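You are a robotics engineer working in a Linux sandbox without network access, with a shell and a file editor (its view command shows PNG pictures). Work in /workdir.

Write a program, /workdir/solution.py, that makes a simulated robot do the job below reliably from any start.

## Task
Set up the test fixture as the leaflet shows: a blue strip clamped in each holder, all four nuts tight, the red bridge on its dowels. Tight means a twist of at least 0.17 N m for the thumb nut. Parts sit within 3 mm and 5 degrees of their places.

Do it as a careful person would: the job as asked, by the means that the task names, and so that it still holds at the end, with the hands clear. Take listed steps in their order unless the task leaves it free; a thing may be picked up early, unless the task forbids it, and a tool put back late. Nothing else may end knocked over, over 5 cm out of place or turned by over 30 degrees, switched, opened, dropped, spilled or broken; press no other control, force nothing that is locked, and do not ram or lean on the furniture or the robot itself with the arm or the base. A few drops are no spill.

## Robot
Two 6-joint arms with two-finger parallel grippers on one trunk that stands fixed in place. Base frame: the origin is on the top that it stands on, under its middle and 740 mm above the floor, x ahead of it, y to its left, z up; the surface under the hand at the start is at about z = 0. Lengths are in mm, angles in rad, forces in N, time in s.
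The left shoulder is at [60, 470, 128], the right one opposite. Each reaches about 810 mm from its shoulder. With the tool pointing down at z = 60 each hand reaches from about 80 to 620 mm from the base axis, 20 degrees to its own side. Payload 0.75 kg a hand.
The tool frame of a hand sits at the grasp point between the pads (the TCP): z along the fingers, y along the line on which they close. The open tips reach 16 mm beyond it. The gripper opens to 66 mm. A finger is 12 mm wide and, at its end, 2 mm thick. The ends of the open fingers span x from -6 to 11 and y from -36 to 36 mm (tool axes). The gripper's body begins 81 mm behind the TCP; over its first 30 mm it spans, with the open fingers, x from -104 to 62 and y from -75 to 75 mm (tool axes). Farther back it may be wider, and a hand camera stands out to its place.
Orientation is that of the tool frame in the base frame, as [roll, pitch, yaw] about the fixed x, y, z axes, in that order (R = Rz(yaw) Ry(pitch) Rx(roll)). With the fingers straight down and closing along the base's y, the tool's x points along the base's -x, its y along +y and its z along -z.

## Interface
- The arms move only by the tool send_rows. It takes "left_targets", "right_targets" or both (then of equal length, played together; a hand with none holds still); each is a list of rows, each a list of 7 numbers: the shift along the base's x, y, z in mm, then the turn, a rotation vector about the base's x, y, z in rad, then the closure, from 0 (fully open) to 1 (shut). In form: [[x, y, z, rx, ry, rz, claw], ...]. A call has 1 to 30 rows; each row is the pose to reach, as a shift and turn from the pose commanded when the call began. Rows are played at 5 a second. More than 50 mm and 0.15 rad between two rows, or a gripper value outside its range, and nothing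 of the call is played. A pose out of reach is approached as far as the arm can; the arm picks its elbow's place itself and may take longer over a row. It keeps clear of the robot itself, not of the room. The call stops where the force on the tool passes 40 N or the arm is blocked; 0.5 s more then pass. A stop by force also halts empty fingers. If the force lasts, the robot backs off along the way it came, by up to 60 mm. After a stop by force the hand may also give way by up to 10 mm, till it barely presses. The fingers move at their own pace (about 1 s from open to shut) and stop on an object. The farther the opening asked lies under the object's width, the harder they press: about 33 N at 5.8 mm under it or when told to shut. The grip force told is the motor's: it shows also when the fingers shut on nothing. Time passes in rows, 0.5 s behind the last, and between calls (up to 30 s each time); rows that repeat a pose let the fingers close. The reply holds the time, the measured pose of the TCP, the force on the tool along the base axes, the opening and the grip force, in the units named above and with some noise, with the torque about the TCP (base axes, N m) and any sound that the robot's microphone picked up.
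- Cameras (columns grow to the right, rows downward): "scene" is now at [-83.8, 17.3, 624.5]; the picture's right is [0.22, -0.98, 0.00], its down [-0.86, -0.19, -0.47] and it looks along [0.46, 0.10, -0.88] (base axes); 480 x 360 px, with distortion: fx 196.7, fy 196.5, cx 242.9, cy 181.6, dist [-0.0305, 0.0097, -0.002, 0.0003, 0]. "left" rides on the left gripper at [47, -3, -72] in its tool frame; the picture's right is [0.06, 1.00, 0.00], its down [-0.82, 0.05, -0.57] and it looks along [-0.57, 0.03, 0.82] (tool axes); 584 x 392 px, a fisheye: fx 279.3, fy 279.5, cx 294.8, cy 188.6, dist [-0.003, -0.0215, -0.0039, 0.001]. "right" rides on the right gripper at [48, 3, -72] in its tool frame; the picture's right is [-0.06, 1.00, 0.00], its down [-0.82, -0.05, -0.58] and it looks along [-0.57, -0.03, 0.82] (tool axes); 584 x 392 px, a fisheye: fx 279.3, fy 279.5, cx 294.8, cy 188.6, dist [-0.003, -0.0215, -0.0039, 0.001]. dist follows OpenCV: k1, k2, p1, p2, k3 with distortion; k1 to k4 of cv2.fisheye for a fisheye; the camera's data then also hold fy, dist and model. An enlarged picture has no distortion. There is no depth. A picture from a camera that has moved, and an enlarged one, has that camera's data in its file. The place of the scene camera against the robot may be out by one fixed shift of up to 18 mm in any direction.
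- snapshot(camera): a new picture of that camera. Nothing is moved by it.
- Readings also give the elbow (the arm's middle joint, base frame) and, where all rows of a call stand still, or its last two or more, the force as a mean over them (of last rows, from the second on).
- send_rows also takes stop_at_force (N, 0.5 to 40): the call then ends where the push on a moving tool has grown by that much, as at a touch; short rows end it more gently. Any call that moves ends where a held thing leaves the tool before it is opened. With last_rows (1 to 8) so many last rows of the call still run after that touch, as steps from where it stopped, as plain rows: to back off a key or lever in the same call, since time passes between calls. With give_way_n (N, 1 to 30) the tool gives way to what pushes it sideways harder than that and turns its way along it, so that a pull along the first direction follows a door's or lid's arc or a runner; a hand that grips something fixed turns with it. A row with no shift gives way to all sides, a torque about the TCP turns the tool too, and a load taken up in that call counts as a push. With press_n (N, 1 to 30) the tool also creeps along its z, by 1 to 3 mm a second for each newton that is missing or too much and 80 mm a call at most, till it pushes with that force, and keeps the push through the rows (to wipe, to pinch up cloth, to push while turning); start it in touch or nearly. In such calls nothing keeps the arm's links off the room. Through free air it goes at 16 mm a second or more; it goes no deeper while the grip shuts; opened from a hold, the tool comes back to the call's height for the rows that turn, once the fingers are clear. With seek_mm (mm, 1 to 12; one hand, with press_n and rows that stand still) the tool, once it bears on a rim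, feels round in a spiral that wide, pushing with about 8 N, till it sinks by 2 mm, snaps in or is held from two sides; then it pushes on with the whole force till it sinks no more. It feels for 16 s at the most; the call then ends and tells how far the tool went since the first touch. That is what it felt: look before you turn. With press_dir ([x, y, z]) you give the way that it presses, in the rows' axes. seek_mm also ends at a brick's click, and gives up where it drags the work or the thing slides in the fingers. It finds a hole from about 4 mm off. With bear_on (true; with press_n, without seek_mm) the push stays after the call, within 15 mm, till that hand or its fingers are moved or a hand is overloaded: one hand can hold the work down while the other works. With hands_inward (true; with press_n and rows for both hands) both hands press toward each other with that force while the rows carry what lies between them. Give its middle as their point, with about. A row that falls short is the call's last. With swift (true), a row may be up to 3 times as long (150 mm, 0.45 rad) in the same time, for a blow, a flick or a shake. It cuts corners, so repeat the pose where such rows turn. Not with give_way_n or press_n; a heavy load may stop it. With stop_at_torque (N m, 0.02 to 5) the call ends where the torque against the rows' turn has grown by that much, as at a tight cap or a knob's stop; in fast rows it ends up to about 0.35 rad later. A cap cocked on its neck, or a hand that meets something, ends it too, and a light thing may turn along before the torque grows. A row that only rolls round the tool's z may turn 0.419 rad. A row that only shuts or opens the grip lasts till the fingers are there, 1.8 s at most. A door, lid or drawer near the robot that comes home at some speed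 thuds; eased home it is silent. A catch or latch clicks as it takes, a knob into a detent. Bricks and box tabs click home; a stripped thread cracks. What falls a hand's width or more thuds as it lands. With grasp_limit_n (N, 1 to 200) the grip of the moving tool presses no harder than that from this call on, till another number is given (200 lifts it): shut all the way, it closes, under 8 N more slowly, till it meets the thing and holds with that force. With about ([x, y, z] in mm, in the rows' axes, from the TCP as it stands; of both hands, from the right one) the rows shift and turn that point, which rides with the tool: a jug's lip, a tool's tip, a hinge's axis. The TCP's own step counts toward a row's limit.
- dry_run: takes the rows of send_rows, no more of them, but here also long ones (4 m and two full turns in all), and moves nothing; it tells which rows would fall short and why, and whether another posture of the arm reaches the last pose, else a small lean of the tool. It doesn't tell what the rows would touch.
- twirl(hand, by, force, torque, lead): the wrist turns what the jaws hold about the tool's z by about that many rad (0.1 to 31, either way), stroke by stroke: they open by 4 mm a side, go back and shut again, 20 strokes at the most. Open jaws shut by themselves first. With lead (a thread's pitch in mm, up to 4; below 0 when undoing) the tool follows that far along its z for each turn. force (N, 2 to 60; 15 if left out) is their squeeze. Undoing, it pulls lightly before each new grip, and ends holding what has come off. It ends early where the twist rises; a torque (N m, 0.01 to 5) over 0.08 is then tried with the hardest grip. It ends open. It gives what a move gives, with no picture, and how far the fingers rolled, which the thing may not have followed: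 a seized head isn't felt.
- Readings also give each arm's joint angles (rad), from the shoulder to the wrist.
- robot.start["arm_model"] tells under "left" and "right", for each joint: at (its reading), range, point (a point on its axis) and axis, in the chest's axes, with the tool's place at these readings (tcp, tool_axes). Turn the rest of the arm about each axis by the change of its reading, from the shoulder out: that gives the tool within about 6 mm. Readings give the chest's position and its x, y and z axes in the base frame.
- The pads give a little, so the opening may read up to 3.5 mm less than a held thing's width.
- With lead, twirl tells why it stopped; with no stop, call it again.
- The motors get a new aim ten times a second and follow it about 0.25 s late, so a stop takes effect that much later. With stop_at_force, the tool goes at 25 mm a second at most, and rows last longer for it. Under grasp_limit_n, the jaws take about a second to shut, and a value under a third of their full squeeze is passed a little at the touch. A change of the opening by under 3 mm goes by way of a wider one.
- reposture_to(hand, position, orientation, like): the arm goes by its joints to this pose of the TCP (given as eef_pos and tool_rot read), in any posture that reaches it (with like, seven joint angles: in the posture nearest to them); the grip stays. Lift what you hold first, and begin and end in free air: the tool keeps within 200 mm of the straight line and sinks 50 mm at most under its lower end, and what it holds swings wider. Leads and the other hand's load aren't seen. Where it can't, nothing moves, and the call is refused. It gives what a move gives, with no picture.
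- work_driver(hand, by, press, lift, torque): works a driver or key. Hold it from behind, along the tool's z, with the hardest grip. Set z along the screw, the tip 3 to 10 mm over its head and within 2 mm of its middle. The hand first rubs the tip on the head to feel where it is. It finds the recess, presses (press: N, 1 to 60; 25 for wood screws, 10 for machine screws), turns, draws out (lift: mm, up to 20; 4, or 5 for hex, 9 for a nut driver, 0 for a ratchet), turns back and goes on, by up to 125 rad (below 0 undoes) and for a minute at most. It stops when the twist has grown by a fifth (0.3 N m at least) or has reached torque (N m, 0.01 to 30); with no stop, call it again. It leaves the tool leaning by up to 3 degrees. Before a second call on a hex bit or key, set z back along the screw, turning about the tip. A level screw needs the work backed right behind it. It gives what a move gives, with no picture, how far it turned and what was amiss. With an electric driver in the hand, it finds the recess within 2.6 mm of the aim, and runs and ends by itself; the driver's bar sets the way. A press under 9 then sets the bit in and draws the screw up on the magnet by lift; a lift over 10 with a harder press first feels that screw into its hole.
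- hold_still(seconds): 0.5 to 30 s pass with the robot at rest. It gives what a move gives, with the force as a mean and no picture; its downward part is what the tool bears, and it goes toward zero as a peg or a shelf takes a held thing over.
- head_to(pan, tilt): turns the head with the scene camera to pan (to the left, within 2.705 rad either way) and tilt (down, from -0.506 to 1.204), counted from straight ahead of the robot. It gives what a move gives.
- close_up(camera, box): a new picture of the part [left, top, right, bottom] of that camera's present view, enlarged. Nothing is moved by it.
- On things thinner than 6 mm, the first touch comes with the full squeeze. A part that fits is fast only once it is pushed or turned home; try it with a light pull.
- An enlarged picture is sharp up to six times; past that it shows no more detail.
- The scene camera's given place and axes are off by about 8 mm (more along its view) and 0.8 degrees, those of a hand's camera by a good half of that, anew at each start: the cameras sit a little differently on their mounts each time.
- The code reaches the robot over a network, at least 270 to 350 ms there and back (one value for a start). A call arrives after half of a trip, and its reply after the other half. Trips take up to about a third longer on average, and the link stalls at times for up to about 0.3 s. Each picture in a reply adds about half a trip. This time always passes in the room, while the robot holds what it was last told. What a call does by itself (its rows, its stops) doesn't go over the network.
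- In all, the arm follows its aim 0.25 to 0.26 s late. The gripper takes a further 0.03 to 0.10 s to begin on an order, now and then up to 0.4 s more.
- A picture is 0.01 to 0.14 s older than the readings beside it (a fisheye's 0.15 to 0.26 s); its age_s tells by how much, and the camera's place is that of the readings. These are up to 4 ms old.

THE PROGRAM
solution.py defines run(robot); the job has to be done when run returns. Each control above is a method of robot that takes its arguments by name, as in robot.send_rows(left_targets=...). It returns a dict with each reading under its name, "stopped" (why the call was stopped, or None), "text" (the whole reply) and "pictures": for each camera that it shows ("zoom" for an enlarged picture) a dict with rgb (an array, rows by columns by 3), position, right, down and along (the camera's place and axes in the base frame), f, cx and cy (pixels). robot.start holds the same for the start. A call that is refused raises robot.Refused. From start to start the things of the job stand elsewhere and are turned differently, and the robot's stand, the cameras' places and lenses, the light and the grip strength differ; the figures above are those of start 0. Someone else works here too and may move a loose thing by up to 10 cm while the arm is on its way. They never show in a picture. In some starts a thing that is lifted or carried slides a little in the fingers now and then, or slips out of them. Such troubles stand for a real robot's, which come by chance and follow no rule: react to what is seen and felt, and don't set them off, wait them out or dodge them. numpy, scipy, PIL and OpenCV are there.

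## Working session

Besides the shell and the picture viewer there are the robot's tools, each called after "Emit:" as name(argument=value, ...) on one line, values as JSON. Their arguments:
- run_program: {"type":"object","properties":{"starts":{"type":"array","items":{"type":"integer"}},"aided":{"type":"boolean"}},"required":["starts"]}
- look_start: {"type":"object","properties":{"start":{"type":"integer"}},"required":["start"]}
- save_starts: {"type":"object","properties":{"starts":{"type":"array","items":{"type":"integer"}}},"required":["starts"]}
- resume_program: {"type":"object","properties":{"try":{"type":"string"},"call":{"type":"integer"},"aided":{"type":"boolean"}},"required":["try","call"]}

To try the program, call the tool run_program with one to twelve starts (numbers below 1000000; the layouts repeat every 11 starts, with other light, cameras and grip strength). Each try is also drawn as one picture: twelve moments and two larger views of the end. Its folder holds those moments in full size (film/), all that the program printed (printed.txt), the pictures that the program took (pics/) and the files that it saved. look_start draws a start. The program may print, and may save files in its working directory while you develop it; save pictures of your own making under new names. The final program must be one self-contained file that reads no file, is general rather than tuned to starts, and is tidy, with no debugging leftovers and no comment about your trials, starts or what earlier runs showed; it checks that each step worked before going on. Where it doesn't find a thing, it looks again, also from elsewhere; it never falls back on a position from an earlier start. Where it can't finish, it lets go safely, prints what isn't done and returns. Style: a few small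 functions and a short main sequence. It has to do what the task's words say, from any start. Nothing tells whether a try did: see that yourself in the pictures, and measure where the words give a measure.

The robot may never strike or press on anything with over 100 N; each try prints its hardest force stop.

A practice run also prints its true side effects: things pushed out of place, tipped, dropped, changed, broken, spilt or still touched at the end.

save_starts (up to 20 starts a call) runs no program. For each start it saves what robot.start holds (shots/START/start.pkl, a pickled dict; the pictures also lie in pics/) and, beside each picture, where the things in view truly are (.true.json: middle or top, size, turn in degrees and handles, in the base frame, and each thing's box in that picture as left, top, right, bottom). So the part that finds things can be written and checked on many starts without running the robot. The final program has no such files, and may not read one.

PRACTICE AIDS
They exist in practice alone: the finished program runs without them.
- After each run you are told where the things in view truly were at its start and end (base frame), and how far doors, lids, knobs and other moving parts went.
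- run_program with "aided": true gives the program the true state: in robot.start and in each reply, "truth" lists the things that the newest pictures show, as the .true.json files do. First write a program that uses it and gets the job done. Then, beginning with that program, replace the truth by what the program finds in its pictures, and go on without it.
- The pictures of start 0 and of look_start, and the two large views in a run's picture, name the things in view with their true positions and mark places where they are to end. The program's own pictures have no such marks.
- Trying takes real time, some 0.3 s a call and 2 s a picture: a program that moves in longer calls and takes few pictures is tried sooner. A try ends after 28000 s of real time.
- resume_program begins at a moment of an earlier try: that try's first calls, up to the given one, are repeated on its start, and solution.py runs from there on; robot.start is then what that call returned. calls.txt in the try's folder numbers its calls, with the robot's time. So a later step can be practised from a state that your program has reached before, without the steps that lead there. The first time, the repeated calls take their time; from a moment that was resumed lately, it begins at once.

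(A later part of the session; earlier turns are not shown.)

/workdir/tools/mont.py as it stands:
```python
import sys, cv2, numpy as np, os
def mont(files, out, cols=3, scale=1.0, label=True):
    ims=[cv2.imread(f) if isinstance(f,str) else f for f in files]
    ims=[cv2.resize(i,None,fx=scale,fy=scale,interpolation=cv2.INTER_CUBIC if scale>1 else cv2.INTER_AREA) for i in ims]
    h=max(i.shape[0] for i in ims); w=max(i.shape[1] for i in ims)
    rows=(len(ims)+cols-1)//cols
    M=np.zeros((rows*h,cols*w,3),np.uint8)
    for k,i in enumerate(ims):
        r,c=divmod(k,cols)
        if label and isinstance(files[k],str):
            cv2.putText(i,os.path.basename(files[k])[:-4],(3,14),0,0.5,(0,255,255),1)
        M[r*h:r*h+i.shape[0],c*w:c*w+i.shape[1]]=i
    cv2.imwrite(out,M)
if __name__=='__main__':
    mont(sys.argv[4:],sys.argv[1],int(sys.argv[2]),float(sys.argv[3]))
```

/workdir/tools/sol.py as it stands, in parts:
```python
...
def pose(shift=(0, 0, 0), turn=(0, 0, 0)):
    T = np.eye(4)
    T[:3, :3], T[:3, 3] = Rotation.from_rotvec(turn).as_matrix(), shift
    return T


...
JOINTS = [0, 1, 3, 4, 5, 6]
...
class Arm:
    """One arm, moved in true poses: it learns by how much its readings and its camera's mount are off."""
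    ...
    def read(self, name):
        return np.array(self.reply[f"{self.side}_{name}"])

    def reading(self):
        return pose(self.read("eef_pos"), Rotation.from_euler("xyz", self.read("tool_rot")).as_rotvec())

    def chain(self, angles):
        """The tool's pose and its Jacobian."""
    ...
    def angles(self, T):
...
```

```bash
cd /workdir && n=$(grep -n "===== strip holder" runs/007_start4/printed.txt | tail -1 | cut -d: -f1); sed -n "$((n)),$((n+32))p" runs/007_start4/printed.txt | cut -c1-300;  n=$(grep -n "===== bridge" runs/007_start4/printed.txt | tail -1 | cut -d: -f1); sed -n "$((n-6)),$((n+32))p" runs/007_start4/printed.txt | grep -v "^ *$"| cut -c1-300
```

```text
===== strip holder [ 81.45 303.25   0.37]
  #55 dry every row is in reach
  #56 t110 move>send l [ 0.6  0.3 59.1] -> [141.6  96.8 128.2] [ 1.5  0.1 -0.1] F [0.8, -1.6, -7.2] gap 65.8 0.1 
  #57 t113 move>send l [-55.4 205.8   1.8] -> [ 85.9 300.1 143.4] [-1.6 -0.5 -1.5] F [1.7, -7.8, 1.6] gap 65.8 0.1 
  #58 t115 move>send l [ -2.1   2.8 -53.5] -> [ 83.4 303.2  91.2] [-0.1 -0.3 -1.6] F [0.2, -1.1, 5.1] gap 65.8 0.0 
  #59 close_up pick>look
      fit strip holder score 0.77 size 1384 d [ 0.15  0.2  -0.26  0.1  -0.89 -0.11] at [ 83.6  303.45  -0.26]
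      fit strip holder score 0.36 size 727 d [ 0.33 -0.09 -1.44  0.01  0.09 -0.05] at [-17.22 306.15  -1.44]
      fit strip holder score 0.24 size 1011 d [ 0.07  1.89  1.63 -0.16 -0.47  1.99] at [183.52 300.13   1.63]
  #60 t119 move>send l [  1.9  -0.1 -43.9] -> [ 84.8 303.8  58.3] [ 0.2 -0.4 -1.3] F [-0.9, -0.3, 5.3] gap 51.5 0.1  left hand out of reach, approached as far as the arm can: row 5 (row 5: the arm would meet the robot's body; short by 11.0 mm and 0.0 rad)
  #61 close_up pick>look
      fit strip holder score 0.78 size 1516 d [-0.68 -0.12 -0.03 -0.02  0.15 -0.03] at [ 82.92 303.33  -0.29]
  #62 t122 nudge>send l [ -0.4  -0.4 -33.4] -> [ 85.6 303.6  44.2] [ 0.  -0.3 -1.5] F [-1.1, -0.8, 7.2] gap 51.5 0.0  left hand out of reach, approached as far as the arm can: row 7 (row 7: the arm would meet the robot's body; short by 5.0 mm and 0.0 rad)
  #63 t123 nudge>send l [ -0.5  -0.3 -21.4] -> [ 85.6 303.8  44. ] [ 0.  -0.3 -1.5] F [-1.1, -0.1, 5.7] gap 51.5 0.1  left hand out of reach, approached as far as the arm can: row 2 (row 2: the arm would meet the robot's body; short by 5.0 mm and 0.0 rad)
  #64 t124 nudge>send l [ -0.5  -0.4 -21.2] -> [ 85.6 304.   43.9] [ 0.  -0.3 -1.5] F [0.0, -0.1, 5.1] gap 51.5 0.1  left hand out of reach, approached as far as the arm can: row 2 (row 2: the arm would meet the robot's body; short by 5.0 mm and 0.0 rad)
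  #65 t126 nudge>send l [ -0.5  -0.6 -21.1] -> [ 85.6 304.3  43.5] [ 0.  -0.3 -1.5] F [0.2, 0.1, 4.3] gap 51.5 0.0  left hand out of reach, approached as far as the arm can: row 2 (row 2: the arm would meet the robot's body; short by 5.0 mm and 0.0 rad)
  #66 t127 nudge>send l [ -0.5  -0.8 -20.8] -> [ 85.6 304.4  43.4] [ 0.2 -0.4 -1.5] F [0.5, 0.4, 4.4] gap 51.5 0.0  left hand out of reach, approached as far as the arm can: row 1 (row 1: the arm would meet the robot's body; short by 3.0 mm and 0.0 rad)
  #67 t128 nudge>send l [ -0.5  -0.8 -20.7] -> [ 85.6 304.5  43.3] [ 0.2 -0.4 -1.5] F [0.7, -0.3, 4.0] gap 51.5 0.0  left hand out of reach, approached as far as the arm can: row 1 (row 1: the arm would meet the robot's body; short by 3.0 mm and 0.0 rad)
  #68 t129 nudge>send l [ -0.5  -0.9 -20.6] -> [ 85.6 304.6  43.2] [ 0.2 -0.4 -1.5] F [1.1, 1.1, 4.1] gap 51.5 0.0  left hand out of reach, approached as far as the arm can: row 1 (row 1: the arm would meet the robot's body; short by 3.0 mm and 0.0 rad)
  #69 t130 nudge>send l [ -0.5  -1.  -20.5] -> [ 85.6 304.7  43.1] [ 0.2 -0.4 -1.5] F [0.8, -0.6, 3.2] gap 51.5 0.1  left hand out of reach, approached as far as the arm can: row 1 (row 1: the arm would meet the robot's body; short by 3.0 mm and 0.0 rad)
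  #70 t132 grip>send l [0. 0. 0.] -> [ 85.2 305.   42.5] [ 0.2 -0.4 -1.5] F [1.1, 0.6, -0.2] gap 0.0 19.0 
TROUBLE the fingers missed it
===== strip [240.32 248.03  20.33]
  #71 dry every row is in reach
  #72 t134 move>send l [ 1.7  0.4 87.7] -> [ 84.8 307.  125.2] [ 0.9 -0.2 -1.5] F [1.9, -1.1, -7.6] gap 66.1 0.1 
  #73 t137 move>send l [154.5 -55.4   4.7] -> [240.5 248.6 132.8] [-0.3  0.2 -0.8] F [-5.3, 4.5, -2.4] gap 66.1 0.0 
  #74 t139 move>send l [  2.5  -0.9 -28.9] -> [245.3 245.6 107.6] [-0.7 -0.6 -0.6] F [1.6, -0.6, 4.5] gap 66.1 0.1 
  #75 close_up pick>look
      fit strip score 0.86 size 386 d [-1.54 -0.34  3.45 -0.04 -0.32 -0.7 ] at [239.78 247.69  23.45]
      fit strip score 0.85 size 499 d [-0.07 -0.29  0.36  0.23  0.02 -0.89] at [242.25 297.73  20.36]
      fit strip score 0.60 size 369 d [-7.03 -0.25 -1.37  0.02  0.26 -0.68] at [251.29 247.77  18.63]
      fit strip score 0.56 size 466 d [ 0.14 -0.36 -0.09  0.18  0.01 -1.12] at [258.45 297.66  19.91]
  #76 t142 move>send l [ -3.    1.5 -42.7] -> [244.9 246.9  64.6] [ 0.1 -0.3 -0.2] F [0.9, -0.9, 5.6] gap 35.0 0.0 
  #436 t997 grip>send r [0. 0. 0.] -> [ 88.1 -10.1  90.8] [ -1.4  -0.1 -88.7] F [-0.6, -3.5, 1.5] gap 33.9 0.0 
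  #437 t1000 move>send r [-0.4  0.  39.8] -> [ 88.2  -9.9 118. ] [ -1.5  -1.3 -88.7] F [0.9, 1.9, -6.8] gap 33.9 0.1 
  #438 close_up place>look
      fit base plate score 0.52 size 2879 d [ 0.12 -0.42  0.5  -0.35  0.05 -0.1 ] at [138.35  44.39   0.5 ]
      fit thumb nut score 0.70 size 333 d [-0.8  -0.63  3.3  -0.61  0.1  -0.12] at [ 87.52 -13.9   76.3 ]
seated thumb nut [-0.8  -0.63  3.3  -0.61  0.1  -0.11] 0.6968284224156388
===== bridge [ 271.22 -160.54    0.08]
  #439 dry every row is in reach
  #440 t1002 move>send r [-0.1 -0.  12.5] -> [ 88.3  -8.8 130.6] [ -1.5  -1.4 -88.5] F [0.9, 6.6, -3.9] gap 65.6 0.0 
  #441 t1003 move>send r [ 182.5 -147.6   -2.7] -> [ 88.3  -8.7 131. ] [ -1.5  -1.4 -88.5] F [-0.1, 7.2, -4.1] gap 65.6 0.0  right hand out of reach, approached as far as the arm can: row 1 (row 1: joint 6 at its end (1 is at the shoulder); short by 8.0 mm and 0.14 rad)
  #442 t1004 move>send r [ 182.6 -147.7  -12. ] -> [ 88.6  -8.6 131.5] [ -1.5  -1.4 -88.5] F [-0.5, 10.0, -3.4] gap 65.6 0.0  right hand out of reach, approached as far as the arm can: row 1 (row 1: joint 6 at its end (1 is at the shoulder); short by 8.0 mm and 0.122 rad)
  #443 close_up pick>look
TROUBLE it is not where it was
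```

```bash
cd /workdir && n=$(grep -n "===== clamp disc" runs/007_start4/printed.txt | head -1 | cut -d: -f1); sed -n "$((n+14)),$((n+52))p" runs/007_start4/printed.txt | cut -c1-170; python3 -c "
import pickle
d=pickle.load(open('runs/007_start2/log.pkl','rb'))
m=d['start']['arm_model']['left']
for k in m: print(k,m[k])
print(d['start']['truth'][:3])
for l in d['log']:
    if l['call']=='twirl': print(l['reply']['text']); break
"
```

```text
  #158 t285 move>send r [ -2.2  -0.2 108.7] -> [ 117.2 -148.4  120. ] [-0.2  1.5 78.9] F [-0.9, 2.1, -7.4] gap 32.9 25.5 
  #159 t286 move>send r [-0.1 -0.  10.5] -> [ 117.5 -148.4  130.3] [-0.1  1.5 78.7] F [0.4, 2.3, -7.4] gap 32.9 25.0 
  #160 t289 move>send r [ 71.2 236.9  -2.8] -> [187.2  88.1 132.1] [-0.6 -1.1 35.8] F [-1.4, -9.8, -1.7] gap 32.9 24.8  right hand out of reach, approached as far as the 
  #161 t291 move>send r [  3.3  10.7 -39.9] -> [190.5  97.4  89.8] [-0.6 -0.2 34.2] F [-3.7, -15.7, -1.9] gap 32.9 25.1 
  #162 close_up see_held>look
      fit base plate score 0.68 size 2566 d [2.09 1.71 1.01 0.14 0.24 0.41] at [140.32  46.51   1.01]
      fit clamp disc score 0.70 size 316 d [ 0.42  0.24  0.07  0.49 -0.83  0.01] at [186.89  94.02  70.24]
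  #163 t293 nudge>send r [ 0.3 -1.2 -5.7] -> [188.7  95.3  77.8] [-0.7  0.6 34.1] F [4.3, 19.5, 5.5] gap 32.9 25.3 
  #164 t295 nudge>send r [1.4 2.3 4.2] -> [189.6  96.7  86. ] [ 0.2  0.5 34.5] F [-4.0, -14.5, -2.7] gap 32.9 24.3 
  #165 t296 nudge>send r [ 0.5  0.2 -2.9] -> [189.9  97.   85.8] [ 0.3  0.4 34.5] F [0.1, 3.7, 3.6] gap 32.9 25.2 
  #166 t298 nudge>send r [-0.1 -0.8 -3.1] -> [189.6  95.3  80.6] [-0.4  1.2 34.6] F [-3.6, -12.3, -0.5] gap 32.9 25.0 
  #167 t299 nudge>send r [0.7 2.3 1.3] -> [190.7  98.3  83.3] [-0.   0.6 34.4] F [1.1, -0.5, 1.5] gap 32.9 24.9 
  #168 close_up see_held>look
      fit base plate score 0.66 size 2546 d [ 0.07  1.43  0.27 -0.1   0.24  0.03] at [138.3   46.24   0.27]
      fit clamp disc score 0.64 size 298 d [ 0.16 -0.06 -0.27  4.23 -5.15  0.01] at [188.44  95.35  64.45]
  #169 t302 nudge>send r [ -2.  -11.9  -6.6] -> [186.1  85.4  74.1] [-0.7  5.3 34.5] F [3.7, 18.2, 5.8] gap 32.2 24.8 
    [ -5.25 -14.15  13.68   1.22  -1.7    0.19] 0 [ 3.7 18.2  5.8]
  #170 t304 nudge>send r [ 0.5 -1.5 -4.4] -> [185.9  83.9  73.7] [-0.7  5.5 34.6] F [-2.3, -7.3, 3.0] gap 32.2 25.4 
    [ -5.51 -15.71  13.32   1.12  -1.56   0.31] 2.6 [-2.3 -7.3  3. ]
  #171 t305 nudge>send r [ 0.5 -1.3 -4.5] -> [185.9  83.7  73.1] [-0.2  5.9 34.6] F [3.3, 15.8, 12.1] gap 32.2 24.4 
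    [ -5.71 -15.85  12.73   1.31  -0.94   0.22] 5.0 [ 3.3 15.8 12.1]
  #172 t307 nudge>send r [ 0.5 -1.4 -4.5] -> [185.7  83.4  72.3] [-0.2  5.9 34.7] F [0.1, 4.5, 10.4] gap 32.2 24.8 
    [ -5.89 -16.14  11.94   1.3   -0.94   0.36] 7.2 [ 0.1  4.5 10.4]
  #173 t308 nudge>send r [ 0.5 -1.4 -4.6] -> [185.9  79.5  62.5] [-1.   7.1 34.9] F [0.2, 5.5, 8.4] gap 32.2 24.2 
    [ -5.81 -20.52   2.27  -0.05  -0.39   0.66] 0.4 [0.2 5.5 8.4]
  #174 t310 nudge>send r [ 0.5  0.  -4.4] -> [186.1  79.3  62.1] [-0.4  7.1 34.9] F [2.7, 14.9, 13.7] gap 32.2 25.3 
    [ -5.79 -20.52   1.87   0.41  -0.07   0.54] 3.1 [ 2.7 14.9 13.7]
  #175 t311 nudge>send r [ 0.7  0.1 -4.4] -> [186.2  79.5  61.9] [-0.6  7.3 35.1] F [-3.2, -8.8, 12.7] gap 32.2 24.6 
    [ -5.65 -20.47   1.7    0.13   0.03   0.74] 5.9 [-3.2 -8.8 12.7]
  #176 t313 nudge>send r [ 0.4 -0.1 -4.4] -> [186.9  79.7  59.5] [-0.4  7.1 35.1] F [1.0, 8.9, 18.6] gap 32.4 25.0 
    [ -4.9  -20.17  -0.73   0.4   -0.06   0.78] 6.5 [ 1.   8.9 18.6]
  #177 t314 nudge>send r [ 0.1 -0.2 -4.4] -> [186.9  79.6  59.4] [-0.2  7.  35.1] F [-0.2, -0.4, 20.2] gap 32.4 24.9 
    [ -4.99 -20.16  -0.86   0.6   -0.06   0.68] 9.3 [-0.2 -0.4 20.2]
  #178 t316 nudge>send r [ 0.5  0.3 -4.3] -> [186.9  79.7  59.3] [-0.1  7.  35.2] F [-0.1, 2.8, 23.8] gap 32.4 25.1 
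    [ -4.98 -20.03  -0.97   0.72  -0.03   0.85] 12.2 [-0.1  2.8 23.8]
  #179 close_up see_held>look
      fit base plate score 0.67 size 2486 d [-0.88 -1.84 -0.61 -0.13  0.13  0.03] at [137.35  42.97  -0.61]
      fit clamp disc score 0.59 size 265 d [ 0.18  0.53  2.73  2.3  -5.87 -0.12] at [184.18  78.96  44.62]
  #180 t318 nudge>send r [0.1 0.1 8.6] -> [187.6  81.1  60.3] [ 0.   6.7 35.2] F [-7.5, -21.9, 10.9] gap 32.4 25.9 
at [0.39968, -0.39322, 0.0, 1.70571, -0.0014, 1.84167, 0.39811]
range [[-3.05433, 3.05433], [-1.81514, 1.22173], [0.0, 0.0], [0.03491, 3.10669], [-3.05433, 3.05433], [-1.8326, 2.19911], [-3.05433, 3.05433]]
point [[60.0, 470.0, -48.0], [60.0, 470.0, 0.0], [60.0, 470.0, 0.0], [4.8, 493.3, 300.0], [182.9, 418.1, 351.0], [272.0, 380.5, 376.6], [270.8, 381.1, 271.9]]
axis [[0.0, 0.0, -1.0], [0.3891, 0.9212, 0.0], [0.0, 0.0, 0.0], [0.3891, 0.9212, 0.0], [-0.8906, 0.3762, -0.2555], [0.3887, 0.9213, 0.0013], [0.0111, -0.0061, 0.9999]]
slides [False, False, False, False, False, False, False]
tcp [269.8, 381.7, 176.9]
tool_axes [[-0.9999, 0.0003, 0.0103], [0.0003, 1.0, 0.0061], [-0.0103, 0.0061, -0.9999]]
[{'name': 'strip holder', 'centre': [178.0, -186.0, 11.0], 'size': [36.0, 124.0, 22.0], 'yaw': 89.0, 'tilt': 0, 'foot_top_z': [0.0, 22.0]}, {'name': 'test strip', 'centre': [30.0, -234.0, 21.0], 'size': [19.0, 76.0, 2.0], 'yaw': 113.0, 'tilt': 0, 'foot_top_z': [20.0, 22.0]}, {'name': 'clamp disc', 'centre': [186.0, 206.0, 9.0], 'size': [34.0, 34.0, 9.0], 'yaw': 84.0, 'tilt': 0, 'foot_top_z': [4.0, 13.0]}]
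time: 664.9
left_eef_pos: [72.3, -47.4, 75.1]
left_tool_rot: [-3.117, 0.006, 0.323]
left_contact_force: [-0.4, -4.2, 2.9]
left_mean force: [0.09, -6.01, 3.55]
left_wrist_torque: [0.27, -0.09, 0.01]
left_finger_gap: 65.7
left_gripper_force: 0.0
left_joint angles: [1.543, 0.644, 0.0, 1.119, 0.01, 1.401, -1.279]
left_elbow: [64.9, 240.1, 331.5]
right_eef_pos: [263.6, -398.0, 235.6]
right_tool_rot: [-3.117, -0.01, -2.723]
right_contact_force: [-0.2, 0.4, -0.8]
right_mean force: [-0.06, -0.11, 0.14]
right_wrist_torque: [-0.01, -0.03, 0.0]
right_finger_gap: 27.7
right_gripper_force: 0.1
right_joint angles: [0.363, -0.466, 0.0, 1.997, -0.026, 1.623, -0.058]
right_elbow: [-17.5, -496.9, 421.6]
chest position: [-0.2, -0.2, 128.0]
chest axes: [[1.0, 0.0, 0.0], [0.0, 1.0, 0.0], [0.0, 0.0, 1.0]]
head pan, tilt: [-0.106, 1.201]
fingers rolled: 4.346
strokes: 6
```

```bash
cd /workdir && cat > tools/play.py <<'E'
import sys,pickle; sys.path.insert(0,'tools')
from sol import *
import matplotlib; matplotlib.use('Agg'); import matplotlib.pyplot as plt
class R: pass
out={}
for s in (2,4,5):
    d=pickle.load(open(f'runs/007_start{s}/log.pkl','rb'))
    r=R(); r.start=d['start']
    for side in ('left','right'):
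        a=Arm(r,side); cmd=a.reading(); rec=[]
        for l in d['log']:
            if l['call']=='twirl' and l['args']['hand']==side: break
            if l['call']=='send_rows' and side+'_targets' in l['args']:
                if 'out of reach' in l['reply']['text'] or l['reply']['stopped']: break
                row=np.array(l['args'][side+'_targets'][-1])
                c=pose(turn=row[3:6])@cmd; c[:3,3]=cmd[:3,3]+row[:3]; cmd=c
                a.reply=l['reply']
                rec.append(np.r_[a.angles(cmd),a.angles(a.reading()),a.read('joint angles')[JOINTS],a.read('contact_force'),a.read('wrist_torque'),a.chain(a.angles(a.reading()))[1].T@np.r_[a.read('contact_force')/1000,a.read('wrist_torque')]])
        out[s,side]=np.array(rec); print(s,side,len(rec))
pickle.dump(out,open('tools/play.pkl','wb'))
E
python3 tools/play.py 2>&1 | tail -12
```

```text
Traceback (most recent call last):
  File "/workdir/tools/play.py", line 3, in <module>
    import matplotlib; matplotlib.use('Agg'); import matplotlib.pyplot as plt
    ^^^^^^^^^^^^^^^^^
ModuleNotFoundError: No module named 'matplotlib'
```

```bash
cd /workdir && sed -i '/matplotlib/d' tools/play.py && python3 tools/play.py && cat > tools/play2.py <<'E'
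import pickle,numpy as np,cv2
np.set_printoptions(precision=1,suppress=True,linewidth=200)
out=pickle.load(open('tools/play.pkl','rb'))
R=out[2,'right']
for i in list(range(8,62)):
    print(i,'dcmd',(R[i,:6]-R[i-1,:6])*1e3,'dq',(R[i,6:12]-R[i-1,6:12])*1e3,'err',(R[i,:6]-R[i,6:12])*1e3,'tau',R[i,24:30].round(2)*10)
E
python3 tools/play2.py | sed 's/  */ /g'
```

```text
2 left 155
2 right 119
4 left 43
4 right 11
5 left 90
5 right 43
8 dcmd [-0. 0. 0. 0. -0. -0.] dq [ 0.4 0.6 0.1 -0.1 -0.7 -1.5] err [ -9.1 6.9 6.1 18. -16.4 -16.6] tau [ -0. -13.1 -19.7 -1.9 -3.7 -0.1]
9 dcmd [ 0. -207.5 -187.8 -4.3 395.1 8.5] dq [ -2.3 -181.7 -171.3 -2. 385.4 3.2] err [ -6.7 -19. -10.4 15.7 -6.6 -11.4] tau [ 2.1 39.1 32.9 1.4 -5.3 -0.2]
10 dcmd [ 0. -13.5 -28.1 -0.3 41.6 0.8] dq [ 0.6 -13.7 -29.2 2.3 44.6 -2.3] err [ -7.3 -18.8 -9.3 13.1 -9.6 -8.3] tau [ -0.3 34.4 16.7 0.7 -13.5 -0.2]
11 dcmd [ 252.3 355. -450.9 1.6 58.4 248.9] dq [ 249.2 340.1 -448.6 2.2 59.1 244. ] err [ -4.3 -3.9 -11.5 12.5 -10.3 -3.4] tau [-2.3 29.9 59.7 -0.9 26. -0.3]
12 dcmd [ -0.8 49.3 71.6 10.3 -107. -5.6] dq [ -0.2 49.2 56.5 6.1 -99.3 4.6] err [ -4.8 -3.8 3.6 16.8 -18. -13.6] tau [ 2.1 3.6 4.2 -0. 3.6 -0.2]
13 dcmd [ 1.4 11.6 24.8 -3.2 -30.5 -7.2] dq [ 0.4 10.5 26.3 0.1 -35. -7.2] err [ -3.9 -2.8 2. 13.5 -13.5 -13.6] tau [-0.1 -6.1 -8.6 -1.3 -0.7 -0.3]
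14 dcmd [ 1.2 2.2 3.1 -3.6 -0.8 -1.4] dq [ 0.8 1.2 6.6 -6.9 -7. -2.2] err [ -3.6 -1.8 -1.5 16.8 -7.3 -12.8] tau [-2. 0.7 -5.8 -1.1 -1.6 0.2]
15 dcmd [ 0.6 1.1 -1.8 1.1 4.5 0.3] dq [ 0.6 5.7 0.3 -0.1 6. -4.1] err [-3.5 -6.4 -3.5 18. -8.8 -8.4] tau [-1.3 14.9 16. -1.1 2.5 -0.4]
16 dcmd [ 0.2 -2.8 -1.9 1.2 0.1 3.1] dq [ 1.9 0.2 0.4 -0.5 2.4 2.2] err [ -5.2 -9.4 -5.8 19.7 -11.1 -7.4] tau [-0.6 21.7 24.8 -0.3 5.6 -0.4]
17 dcmd [-1.1 -3. -2.3 1.6 -1.4 1.6] dq [ 0.1 -0.1 0.1 0.4 -0.6 9. ] err [ -6.4 -12.3 -8.3 21. -11.8 -14.8] tau [ 0.5 25. 23.6 -0.2 6.4 -0.5]
18 dcmd [-1.3 -2.8 -2.6 1.6 -0.8 -4.8] dq [-0.5 -0.8 0.1 0.5 -3.6 -7.7] err [ -7.2 -14.4 -10.9 22. -9. -11.9] tau [ 1.1 26. 16.1 0.1 1.9 0.1]
19 dcmd [-0.8 -2.2 -2.4 1. 1.3 0.8] dq [ 0. 0. -0.8 0. 0.7 -0. ] err [ -8.1 -16.6 -12.5 23. -8.4 -11. ] tau [-0.6 37.2 35.8 -0. 6. -0.2]
20 dcmd [-0.9 -2.2 -1.7 1. 0.6 0.8] dq [-1.3 1.2 -2.8 9.8 2.2 -0.2] err [ -7.6 -20. -11.5 14.1 -10. -10.1] tau [-0.6 40.7 34.7 -1. 3.7 -0.6]
21 dcmd [ -1.3 2.3 7.2 -0.1 -12.1 -2.8] dq [-3.8 -1.8 0.2 -0.7 -6.7 -3.5] err [ -5.1 -15.9 -4.4 14.7 -15.4 -9.3] tau [-1.1 28.7 18.2 -1.2 2.2 -0.3]
22 dcmd [ 1.4 3. 6.2 0.2 -5.9 -0.1] dq [ 0.1 -0.1 5.3 -1. -12.4 0.7] err [ -3.8 -12.8 -3.5 15.8 -8.9 -10.2] tau [ 0.9 6.1 -18.2 -0.9 -12.8 -0.1]
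23 dcmd [ 1.3 4.3 4. 0.8 -0. -0.6] dq [-0.7 0.4 0.1 1.8 1.8 -1.3] err [ -1.9 -8.8 0.4 14.9 -10.8 -9.4] tau [ 4.1 13.4 16.1 0.8 2.6 -0.5]
24 dcmd [ 1.8 4.3 4.1 -0.4 -1.7 0.3] dq [ 0.8 0.4 5.2 -0.4 -3.6 1.2] err [ -0.9 -4.9 -0.7 14.9 -8.9 -10.2] tau [ 0.4 1.9 -6.7 -1.1 -2.9 -0.5]
25 dcmd [ 1.2 5.6 2.2 -0. -2.5 -0.6] dq [-0.6 5.8 3.7 0.7 -2.5 -5.6] err [ 1. -5.1 -2.2 14.2 -8.9 -5.2] tau [-2.5 13.4 21.1 -1.3 5.9 -0.3]
26 dcmd [ 0.7 4.2 4.3 -0.1 -8.4 1.2] dq [ 3.6 6.5 -1.3 -1.3 1.8 4.3] err [ -1.9 -7.4 3.4 15.4 -19.1 -8.3] tau [-2.6 8. 17.8 -1.6 10.2 -0.2]
27 dcmd [ -0.4 3.3 5.8 0.3 -11. -0.2] dq [-1. 2.6 1.6 0.8 -9.2 0.8] err [ -1.2 -6.7 7.5 14.8 -21. -9.3] tau [-1.5 -2. -2.9 -1.1 1.7 -0. ]
28 dcmd [ 0. -10. -12.4 -0.3 22.4 0.8] dq [-0.4 0.5 1.9 0.8 4.9 -0.7] err [ -0.8 -17.2 -6.8 13.7 -3.5 -7.8] tau [-1.3 35.8 24.3 -1.1 -2.1 -0.1]
29 dcmd [-0. 0. -0. 0. -0. -0.] dq [ 1.3 0.6 -5.2 -1.2 11.5 0.6] err [ -2.2 -17.8 -1.6 14.9 -15. -8.5] tau [ 3. 20.7 24.5 0.6 5.1 -0.7]
30 dcmd [ 0.1 -43.6 -75.5 -1.4 119. 3.8] dq [ 1.1 -39.4 -66.3 -3.8 112. -0.6] err [ -3.1 -22. -10.8 17.3 -7.9 -4. ] tau [-3.2 30.2 17. -0.1 -5.3 -0.1]
31 dcmd [ 0.1 -18.6 -52.7 -0.7 71.3 2.3] dq [ 0.9 -22.2 -46.7 -0.5 64.7 1.3] err [ -4. -18.3 -16.9 17.1 -1.4 -3. ] tau [-1.5 33.9 19.7 -1. -5.4 0.1]
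32 dcmd [-635.7 -458.7 562.4 1.2 -117.3 -563.4] dq [-635.9 -468.1 534.5 4.1 -103.5 -565.8] err [ -3.8 -8.9 11.1 14.2 -15.2 -0.6] tau [ 5. -1.7 -31.8 1.4 -17.4 -0.1]
33 dcmd [ 5.6 70. 122.4 -21.3 -183. 14.9] dq [ 4.8 47.9 125.7 -19.3 -184.1 23.5] err [ -3. 13.2 7.7 12.2 -14.1 -9.2] tau [ -0.6 -13.2 -15.6 0.3 1.3 0.3]
34 dcmd [ 4. 119.4 58.4 -12. -161.9 -0.3] dq [ 4.2 115.6 66.9 -9.4 -166.8 5.7] err [ -3.2 17. -0.7 9.6 -9.1 -15.2] tau [ -2.8 -15.7 -19.9 -1.5 -1.4 0.3]
35 dcmd [ -6.5 61.5 21.3 8.7 -77.5 -17. ] dq [ 0.4 65.5 14.8 -2. -72.6 -10.4] err [-10. 13. 5.7 20.3 -14. -21.8] tau [ 1.5 -14.5 -16.1 -0. -0.2 0. ]
36 dcmd [ -6.8 7.3 7.1 10.1 -14.5 -9.7] dq [ -3.3 5.3 7.3 4.8 -14.5 -6.1] err [-13.6 15. 5.5 25.5 -14. -25.4] tau [ 2.7 -13.7 -17.5 0.6 -1.5 -0.1]
37 dcmd [-4.5 2.2 1.6 6.5 -2.6 -5.1] dq [ -8.8 1.8 2.7 14.6 -1.7 -10. ] err [ -9.2 15.4 4.3 17.4 -14.9 -20.6] tau [ 1.3 -14.7 -15.7 -1.1 -0. -0.5]
38 dcmd [ 0. 0. -0. 0. -0. -0.] dq [ -3.9 -0.2 1.5 6.6 -3.9 -10.4] err [ -5.4 15.6 2.9 10.9 -11.1 -10.2] tau [ 1.2 -13. -2.8 0.1 0.5 0.2]
39 dcmd [ -0.1 -220.8 -192.7 -5.2 413.3 10.1] dq [ 0.8 -186.8 -174. -4.4 400.7 7.4] err [ -6.2 -18.4 -15.8 10.1 1.5 -7.4] tau [ 2.8 32.6 26.5 1.1 -6.7 -0.7]
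40 dcmd [ 0.1 -16.9 -34.7 -0.4 51.6 1.1] dq [ -1.3 -15.5 -37.2 0.1 52. -1.6] err [ -4.9 -19.7 -13.4 9.5 1.1 -4.7] tau [ 3.5 35.9 30.4 1.6 -7.2 -0.4]
41 dcmd [ 673.4 848.2 -1208. -13.9 319.5 613.8] dq [ 671.2 840.7 -1206.9 -19.9 323. 605.6] err [ -2.7 -12.2 -14.4 15.5 -2.4 3.5] tau [ 0.4 54.3 76.5 2.7 45.3 -0.4]
42 dcmd [ -3.4 1.1 47.6 26.7 -46.4 -1.3] dq [ 0.3 3.6 22.1 23.7 -29.4 6.6] err [ -6.4 -14.7 11.1 18.5 -19.4 -4.4] tau [ 3.4 -1.2 -4.9 -0.2 -2.4 -0.1]
43 dcmd [ -0.3 -4.9 55.8 2.9 -49.2 -3.5] dq [ -1.6 0.5 67. 6. -59.8 -0.1] err [ -5.1 -20.1 -0.2 15.4 -8.8 -7.7] tau [ -0.4 3. -21.6 -2. -20.6 0.1]
44 dcmd [ 1.6 -2.6 14.7 -3.3 -15.4 -0.6] dq [-0.4 0.7 7.8 -0. -8.5 -0.1] err [ -3.1 -23.4 6.7 12.1 -15.6 -8.3] tau [ 0.9 4. -17.8 -1.7 -17.3 -0.5]
45 dcmd [ 0.8 -0.4 10.7 -1.4 -11.7 -0.4] dq [ 1. -1.7 12. -5.8 -13.1 -3. ] err [ -3.3 -22. 5.4 16.5 -14.3 -5.7] tau [ 0.2 3.6 -15.1 0.1 -14.6 0.2]
46 dcmd [ 0.5 0.6 9. 0.3 -10.1 0.5] dq [ 0.6 1.5 6. -0. -7.5 0.9] err [ -3.4 -22.9 8.3 16.9 -16.9 -6.1] tau [ -4.1 9. -15.1 -2. -17. 0.1]
47 dcmd [ 0.3 0.6 8.9 0.3 -10.1 0.2] dq [-0.1 -0.2 8.7 -0. -8.6 -1.7] err [ -3. -22.1 8.5 17.3 -18.4 -4.3] tau [ -3.8 -0.8 -21.1 -2.4 -17.6 -0.1]
48 dcmd [ 0.4 1.2 8. 0.3 -9.7 0.7] dq [ -0.4 0.4 9.4 0.1 -10.7 1. ] err [ -2.1 -21.3 7.2 17.5 -17.4 -4.6] tau [ 5.3 3.2 -16.9 1.2 -15.5 -0.2]
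49 dcmd [ 0.5 1.6 7.2 0.3 -9.1 0.3] dq [ 1.3 0.4 6.6 -0. -7. 0.6] err [ -2.9 -20.1 7.7 17.9 -19.4 -4.8] tau [ -3.9 1.5 -19.5 -2.3 -17. -0.3]
50 dcmd [ 0.1 2. 6.6 0.4 -8.8 0.1] dq [ 0.8 -1.6 12.1 -0.6 -14.4 2.3] err [ -3.6 -16.5 2.2 18.8 -13.8 -7. ] tau [ -2.6 -0.1 -15.1 -1.7 -11.9 -0.6]
51 dcmd [-0.1 3. 4.6 0.6 -6.7 -0.6] dq [ 0.2 1.2 6.7 -0.1 -7.8 0.5] err [ -3.9 -14.6 0.2 19.4 -12.7 -8.1] tau [ -3.5 1.8 -14. -2.5 -11.8 -0.3]
52 dcmd [-0.2 3.3 4.2 0.6 -6.6 -0.8] dq [-0.4 0.6 4.7 0.1 -6.5 -1.2] err [ -3.6 -11.9 -0.2 19.9 -12.8 -7.6] tau [ -5.8 -0.6 -13.5 -2.9 -10.1 -0.1]
53 dcmd [-0. 3.5 3.8 0.5 -6. -0.4] dq [ 0.3 -0.1 8.6 -0.8 -10.6 0.8] err [-3.9 -8.3 -5.1 21.3 -8.2 -8.8] tau [ -0.4 -1.3 -10.9 -1. -7.1 -0.5]
54 dcmd [-0.1 4.1 2.7 0.8 -4.9 -0.7] dq [-1.7 4.3 1.2 7.6 -1.5 -4.8] err [ -2.3 -8.4 -3.6 14.4 -11.6 -4.6] tau [-2.9 23.3 28.7 -1.4 14.1 -0.3]
55 dcmd [ 0.4 3.5 3.9 -1.5 -6.6 0.7] dq [ 0.9 1.5 0.1 -1.4 -6.9 1.2] err [ -2.9 -6.4 0.2 14.3 -11.2 -5.2] tau [-1.1 -6.8 -6.7 -0.6 -0.7 0.2]
56 dcmd [ 0.1 3.3 4.2 -1.1 -5.1 0.4] dq [-0.5 6.4 0.8 1.3 -2. -2.5] err [ -2.2 -9.6 3.5 11.8 -14.4 -2.3] tau [ 0.1 8.1 11.7 -0.3 7.5 0. ]
57 dcmd [ 0.3 2.2 6.1 -1.5 -7.6 1. ] dq [ 0.1 0.8 6. -0. -6.8 0.4] err [ -2.1 -8.2 3.6 10.4 -15.1 -1.7] tau [ 4.7 2.1 -4.1 0.6 -2.7 -0.1]
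58 dcmd [ 0.2 2.6 5.4 -1.5 -7.3 0.9] dq [ 0.2 -0.6 11.3 -0.1 -10.7 0.6] err [ -2.1 -4.9 -2.3 9. -11.8 -1.4] tau [-0.5 0.9 -3.1 -0.8 -1.2 -0.2]
59 dcmd [ 0.2 3.6 3.7 -1.4 -6.5 0.7] dq [ 1.3 2.8 -2.3 -4.3 1. 2.1] err [ -3.1 -4.2 3.7 11.9 -19.3 -2.9] tau [ -7.1 -11.5 4.2 0.5 10.1 0.3]
60 dcmd [-0.2 3. 4.7 -0.1 -7.4 0. ] dq [ 0. -0.1 -0.2 0. 0.3 -0. ] err [ -3.3 -1.1 8.6 11.7 -27. -2.8] tau [ 1. -48.7 -31.7 2.7 -0.6 -0.1]
61 dcmd [ 0. -7.2 -17.4 -0.1 24.6 0.7] dq [ 0.7 2.7 -4.8 -2.6 6.8 -0.8] err [ -4.1 -10.9 -4. 14.2 -9.2 -1.3] tau [-3.7 46. 67. 1.1 35.4 0.1]
```

```bash
cd /workdir && python3 -c "
import pickle
d=pickle.load(open('runs/007_start2/log.pkl','rb'))
for l in d['log']:
    if l['call']=='close_up' and l['n'] in (93,102,107,114,118):
        print(l['n'],[(t['name'],t['centre'],t['yaw'],t['tilt']) for t in l['reply']['truth'] if t['name'] in('test strip','strip holder','base plate')])
" ; python3 tools/mont.py /tmp/m.png 2 0.9 runs/007_start2/fit_0102.png runs/007_start2/fit_0107.png runs/007_start2/fit_0114.png runs/007_start2/fit_0118.png
```

```text
93 [('strip holder', [119.0, -52.0, 33.0], 89.0, 0), ('test strip', [30.0, -234.0, 21.0], 113.0, 0), ('strip holder', [119.0, 57.0, 55.0], 90.0, 0), ('test strip', [10.0, -188.0, 21.0], 113.0, 0)]
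102 [('strip holder', [119.0, -52.0, 33.0], 89.0, 0), ('test strip', [30.0, -234.0, 21.0], 113.0, 0), ('strip holder', [119.0, 57.0, 55.0], 90.0, 0), ('test strip', [119.0, -48.0, 61.0], 90.0, 1)]
107 [('strip holder', [119.0, -52.0, 33.0], 89.0, 0), ('test strip', [30.0, -234.0, 21.0], 113.0, 0), ('strip holder', [119.0, 57.0, 55.0], 90.0, 0), ('test strip', [121.0, -52.0, 47.0], 90.0, 1)]
114 [('strip holder', [120.0, -52.0, 33.0], 90.0, 0), ('test strip', [30.0, -234.0, 21.0], 113.0, 0), ('strip holder', [119.0, 57.0, 55.0], 90.0, 0), ('test strip', [123.0, -51.0, 41.0], 90.0, 2)]
118 [('strip holder', [120.0, -51.0, 33.0], 90.0, 0), ('test strip', [30.0, -234.0, 21.0], 113.0, 0), ('strip holder', [119.0, 57.0, 55.0], 90.0, 0), ('test strip', [123.0, -52.0, 42.0], 90.0, 2)]
```

View /tmp/m.png

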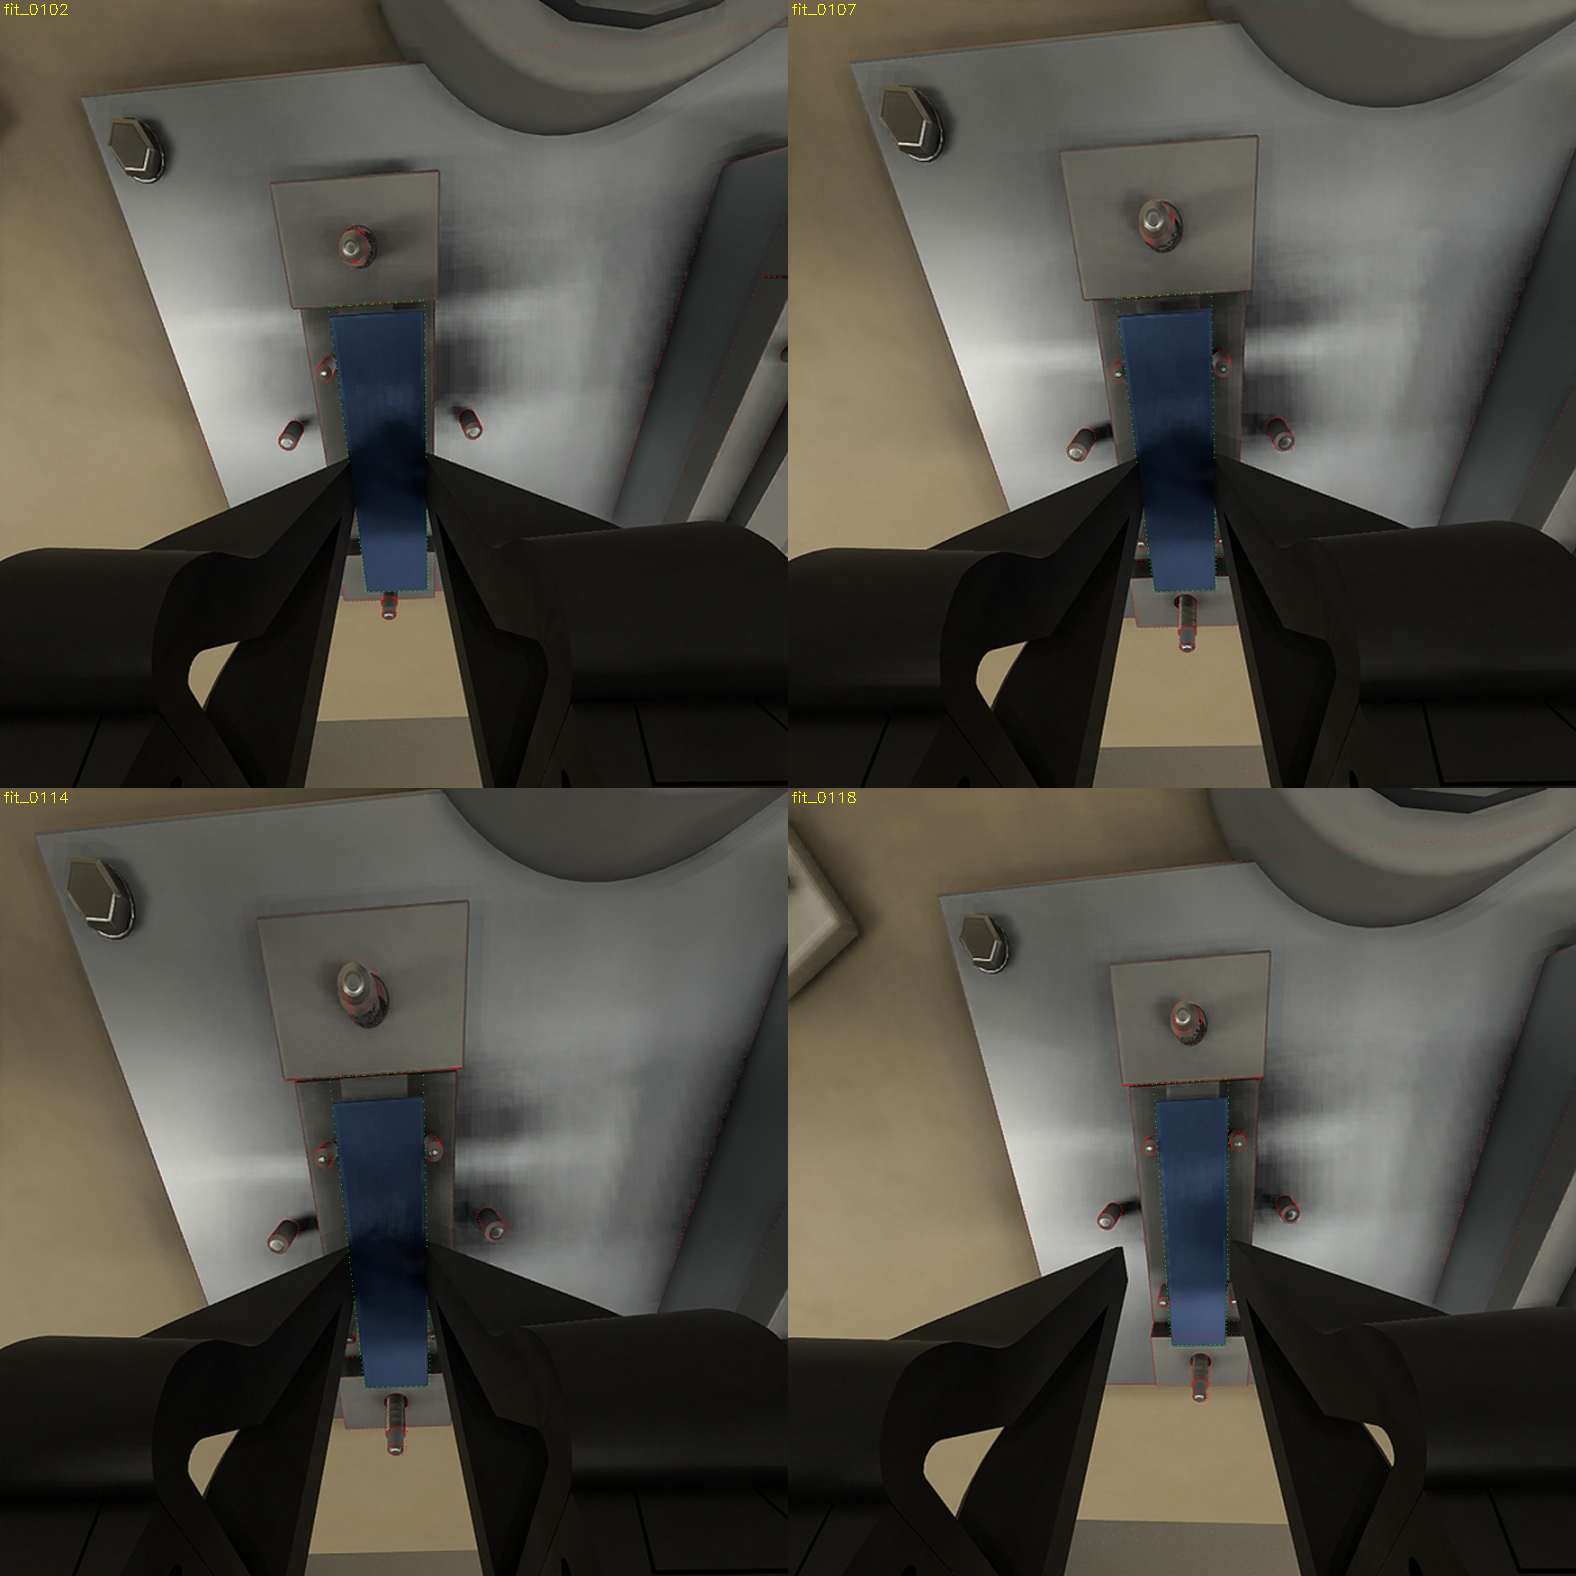

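```bash
cd /workdir && python3 - <<'E'
import json,glob,pickle,numpy as np
for s in range(11):
    seen={}
    for f in glob.glob(f'shots/{s}/pics/*.true.json'):
        d=json.load(open(f))
        for t in (d if isinstance(d,list) else d.get('things',d)):
            c=t.get('centre') or t.get('middle') or t.get('top')
            seen[(t['name'],tuple(c))]=t
    out=[]
    for (n,c),t in sorted(seen.items()):
        if n in('strip holder','test strip','bridge','base plate'):
            out.append(f"{n.split()[-1][:4]}({c[0]:.0f},{c[1]:.0f},{(t['yaw']-90+90)%180-90:.0f})")
    for n in ('clamp disc','thumb nut'):
        cs=[c for (m,c) in seen if m==n]
        c=min(cs,key=lambda c:np.hypot(c[0]-60,abs(c[1])-470)); out.append(f"{n.split()[-1]}x{len(cs)}({c[0]:.0f},{c[1]:.0f})")
    print(s,' '.join(out))
print({n for n,c in seen})
E
ls runs/003_start0/pics | head -20; ls /workdir/*.png /tmp/*.png 2>/dev/null | head -30
```

```text
0 hold(-8,336,-3) hold(24,239,25) stri(171,253,-7) stri(177,303,-7) discx4(76,-311) nutx4(10,-309)
1 hold(200,-183,-8) hold(255,-273,-16) stri(63,-218,-6) stri(68,-168,-6) discx4(180,375) nutx4(246,379)
2 hold(178,-186,-1) hold(261,-269,-4) stri(10,-188,23) stri(30,-234,23) discx4(205,385) nutx4(270,378)
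3 hold(10,230,21) hold(18,319,16) stri(211,230,-25) stri(232,276,-25) discx4(123,-314) nutx4(60,-334)
4 hold(46,222,10) hold(73,308,-2) stri(232,253,-1) stri(233,303,-1) discx4(99,-324) nutx4(33,-319)
5 hold(71,344,13) hold(76,223,31) stri(251,272,-22) stri(270,318,-22) discx4(97,-318) nutx4(32,-312)
6 hold(-6,250,-8) hold(36,353,8) stri(202,290,-12) stri(213,339,-12) discx4(71,-323) nutx4(5,-320)
7 hold(68,234,25) hold(75,331,16) stri(247,287,5) stri(252,237,5) discx4(82,-307) nutx4(17,-300)
8 hold(205,-198,-15) hold(223,-300,-22) stri(-25,-212,14) stri(-13,-260,14) discx4(206,372) nutx4(272,364)
9 hold(9,316,-3) hold(15,227,-15) stri(168,248,-7) stri(174,298,-7) discx4(57,-349) nutx4(-9,-341)
10 hold(8,337,15) hold(15,249,-12) stri(158,239,-36) stri(187,279,-36) discx4(99,-334) nutx4(34,-322)
{'test strip', 'thumb nut', 'clamp tray', 'shadow bridge', 'leaflet', 'clamp disc', 'strip carton', 'strip holder'}
000_left.json
000_left.png
000_right.json
000_right.png
000_scene.json
000_scene.png
003_left.json
003_left.png
006_left.json
006_left.png
011_left.json
011_left.png
013_scene.json
013_scene.png
014_zoom.json
014_zoom.png
016_left.json
016_left.png
019_left.json
019_left.png
/tmp/m.png
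```

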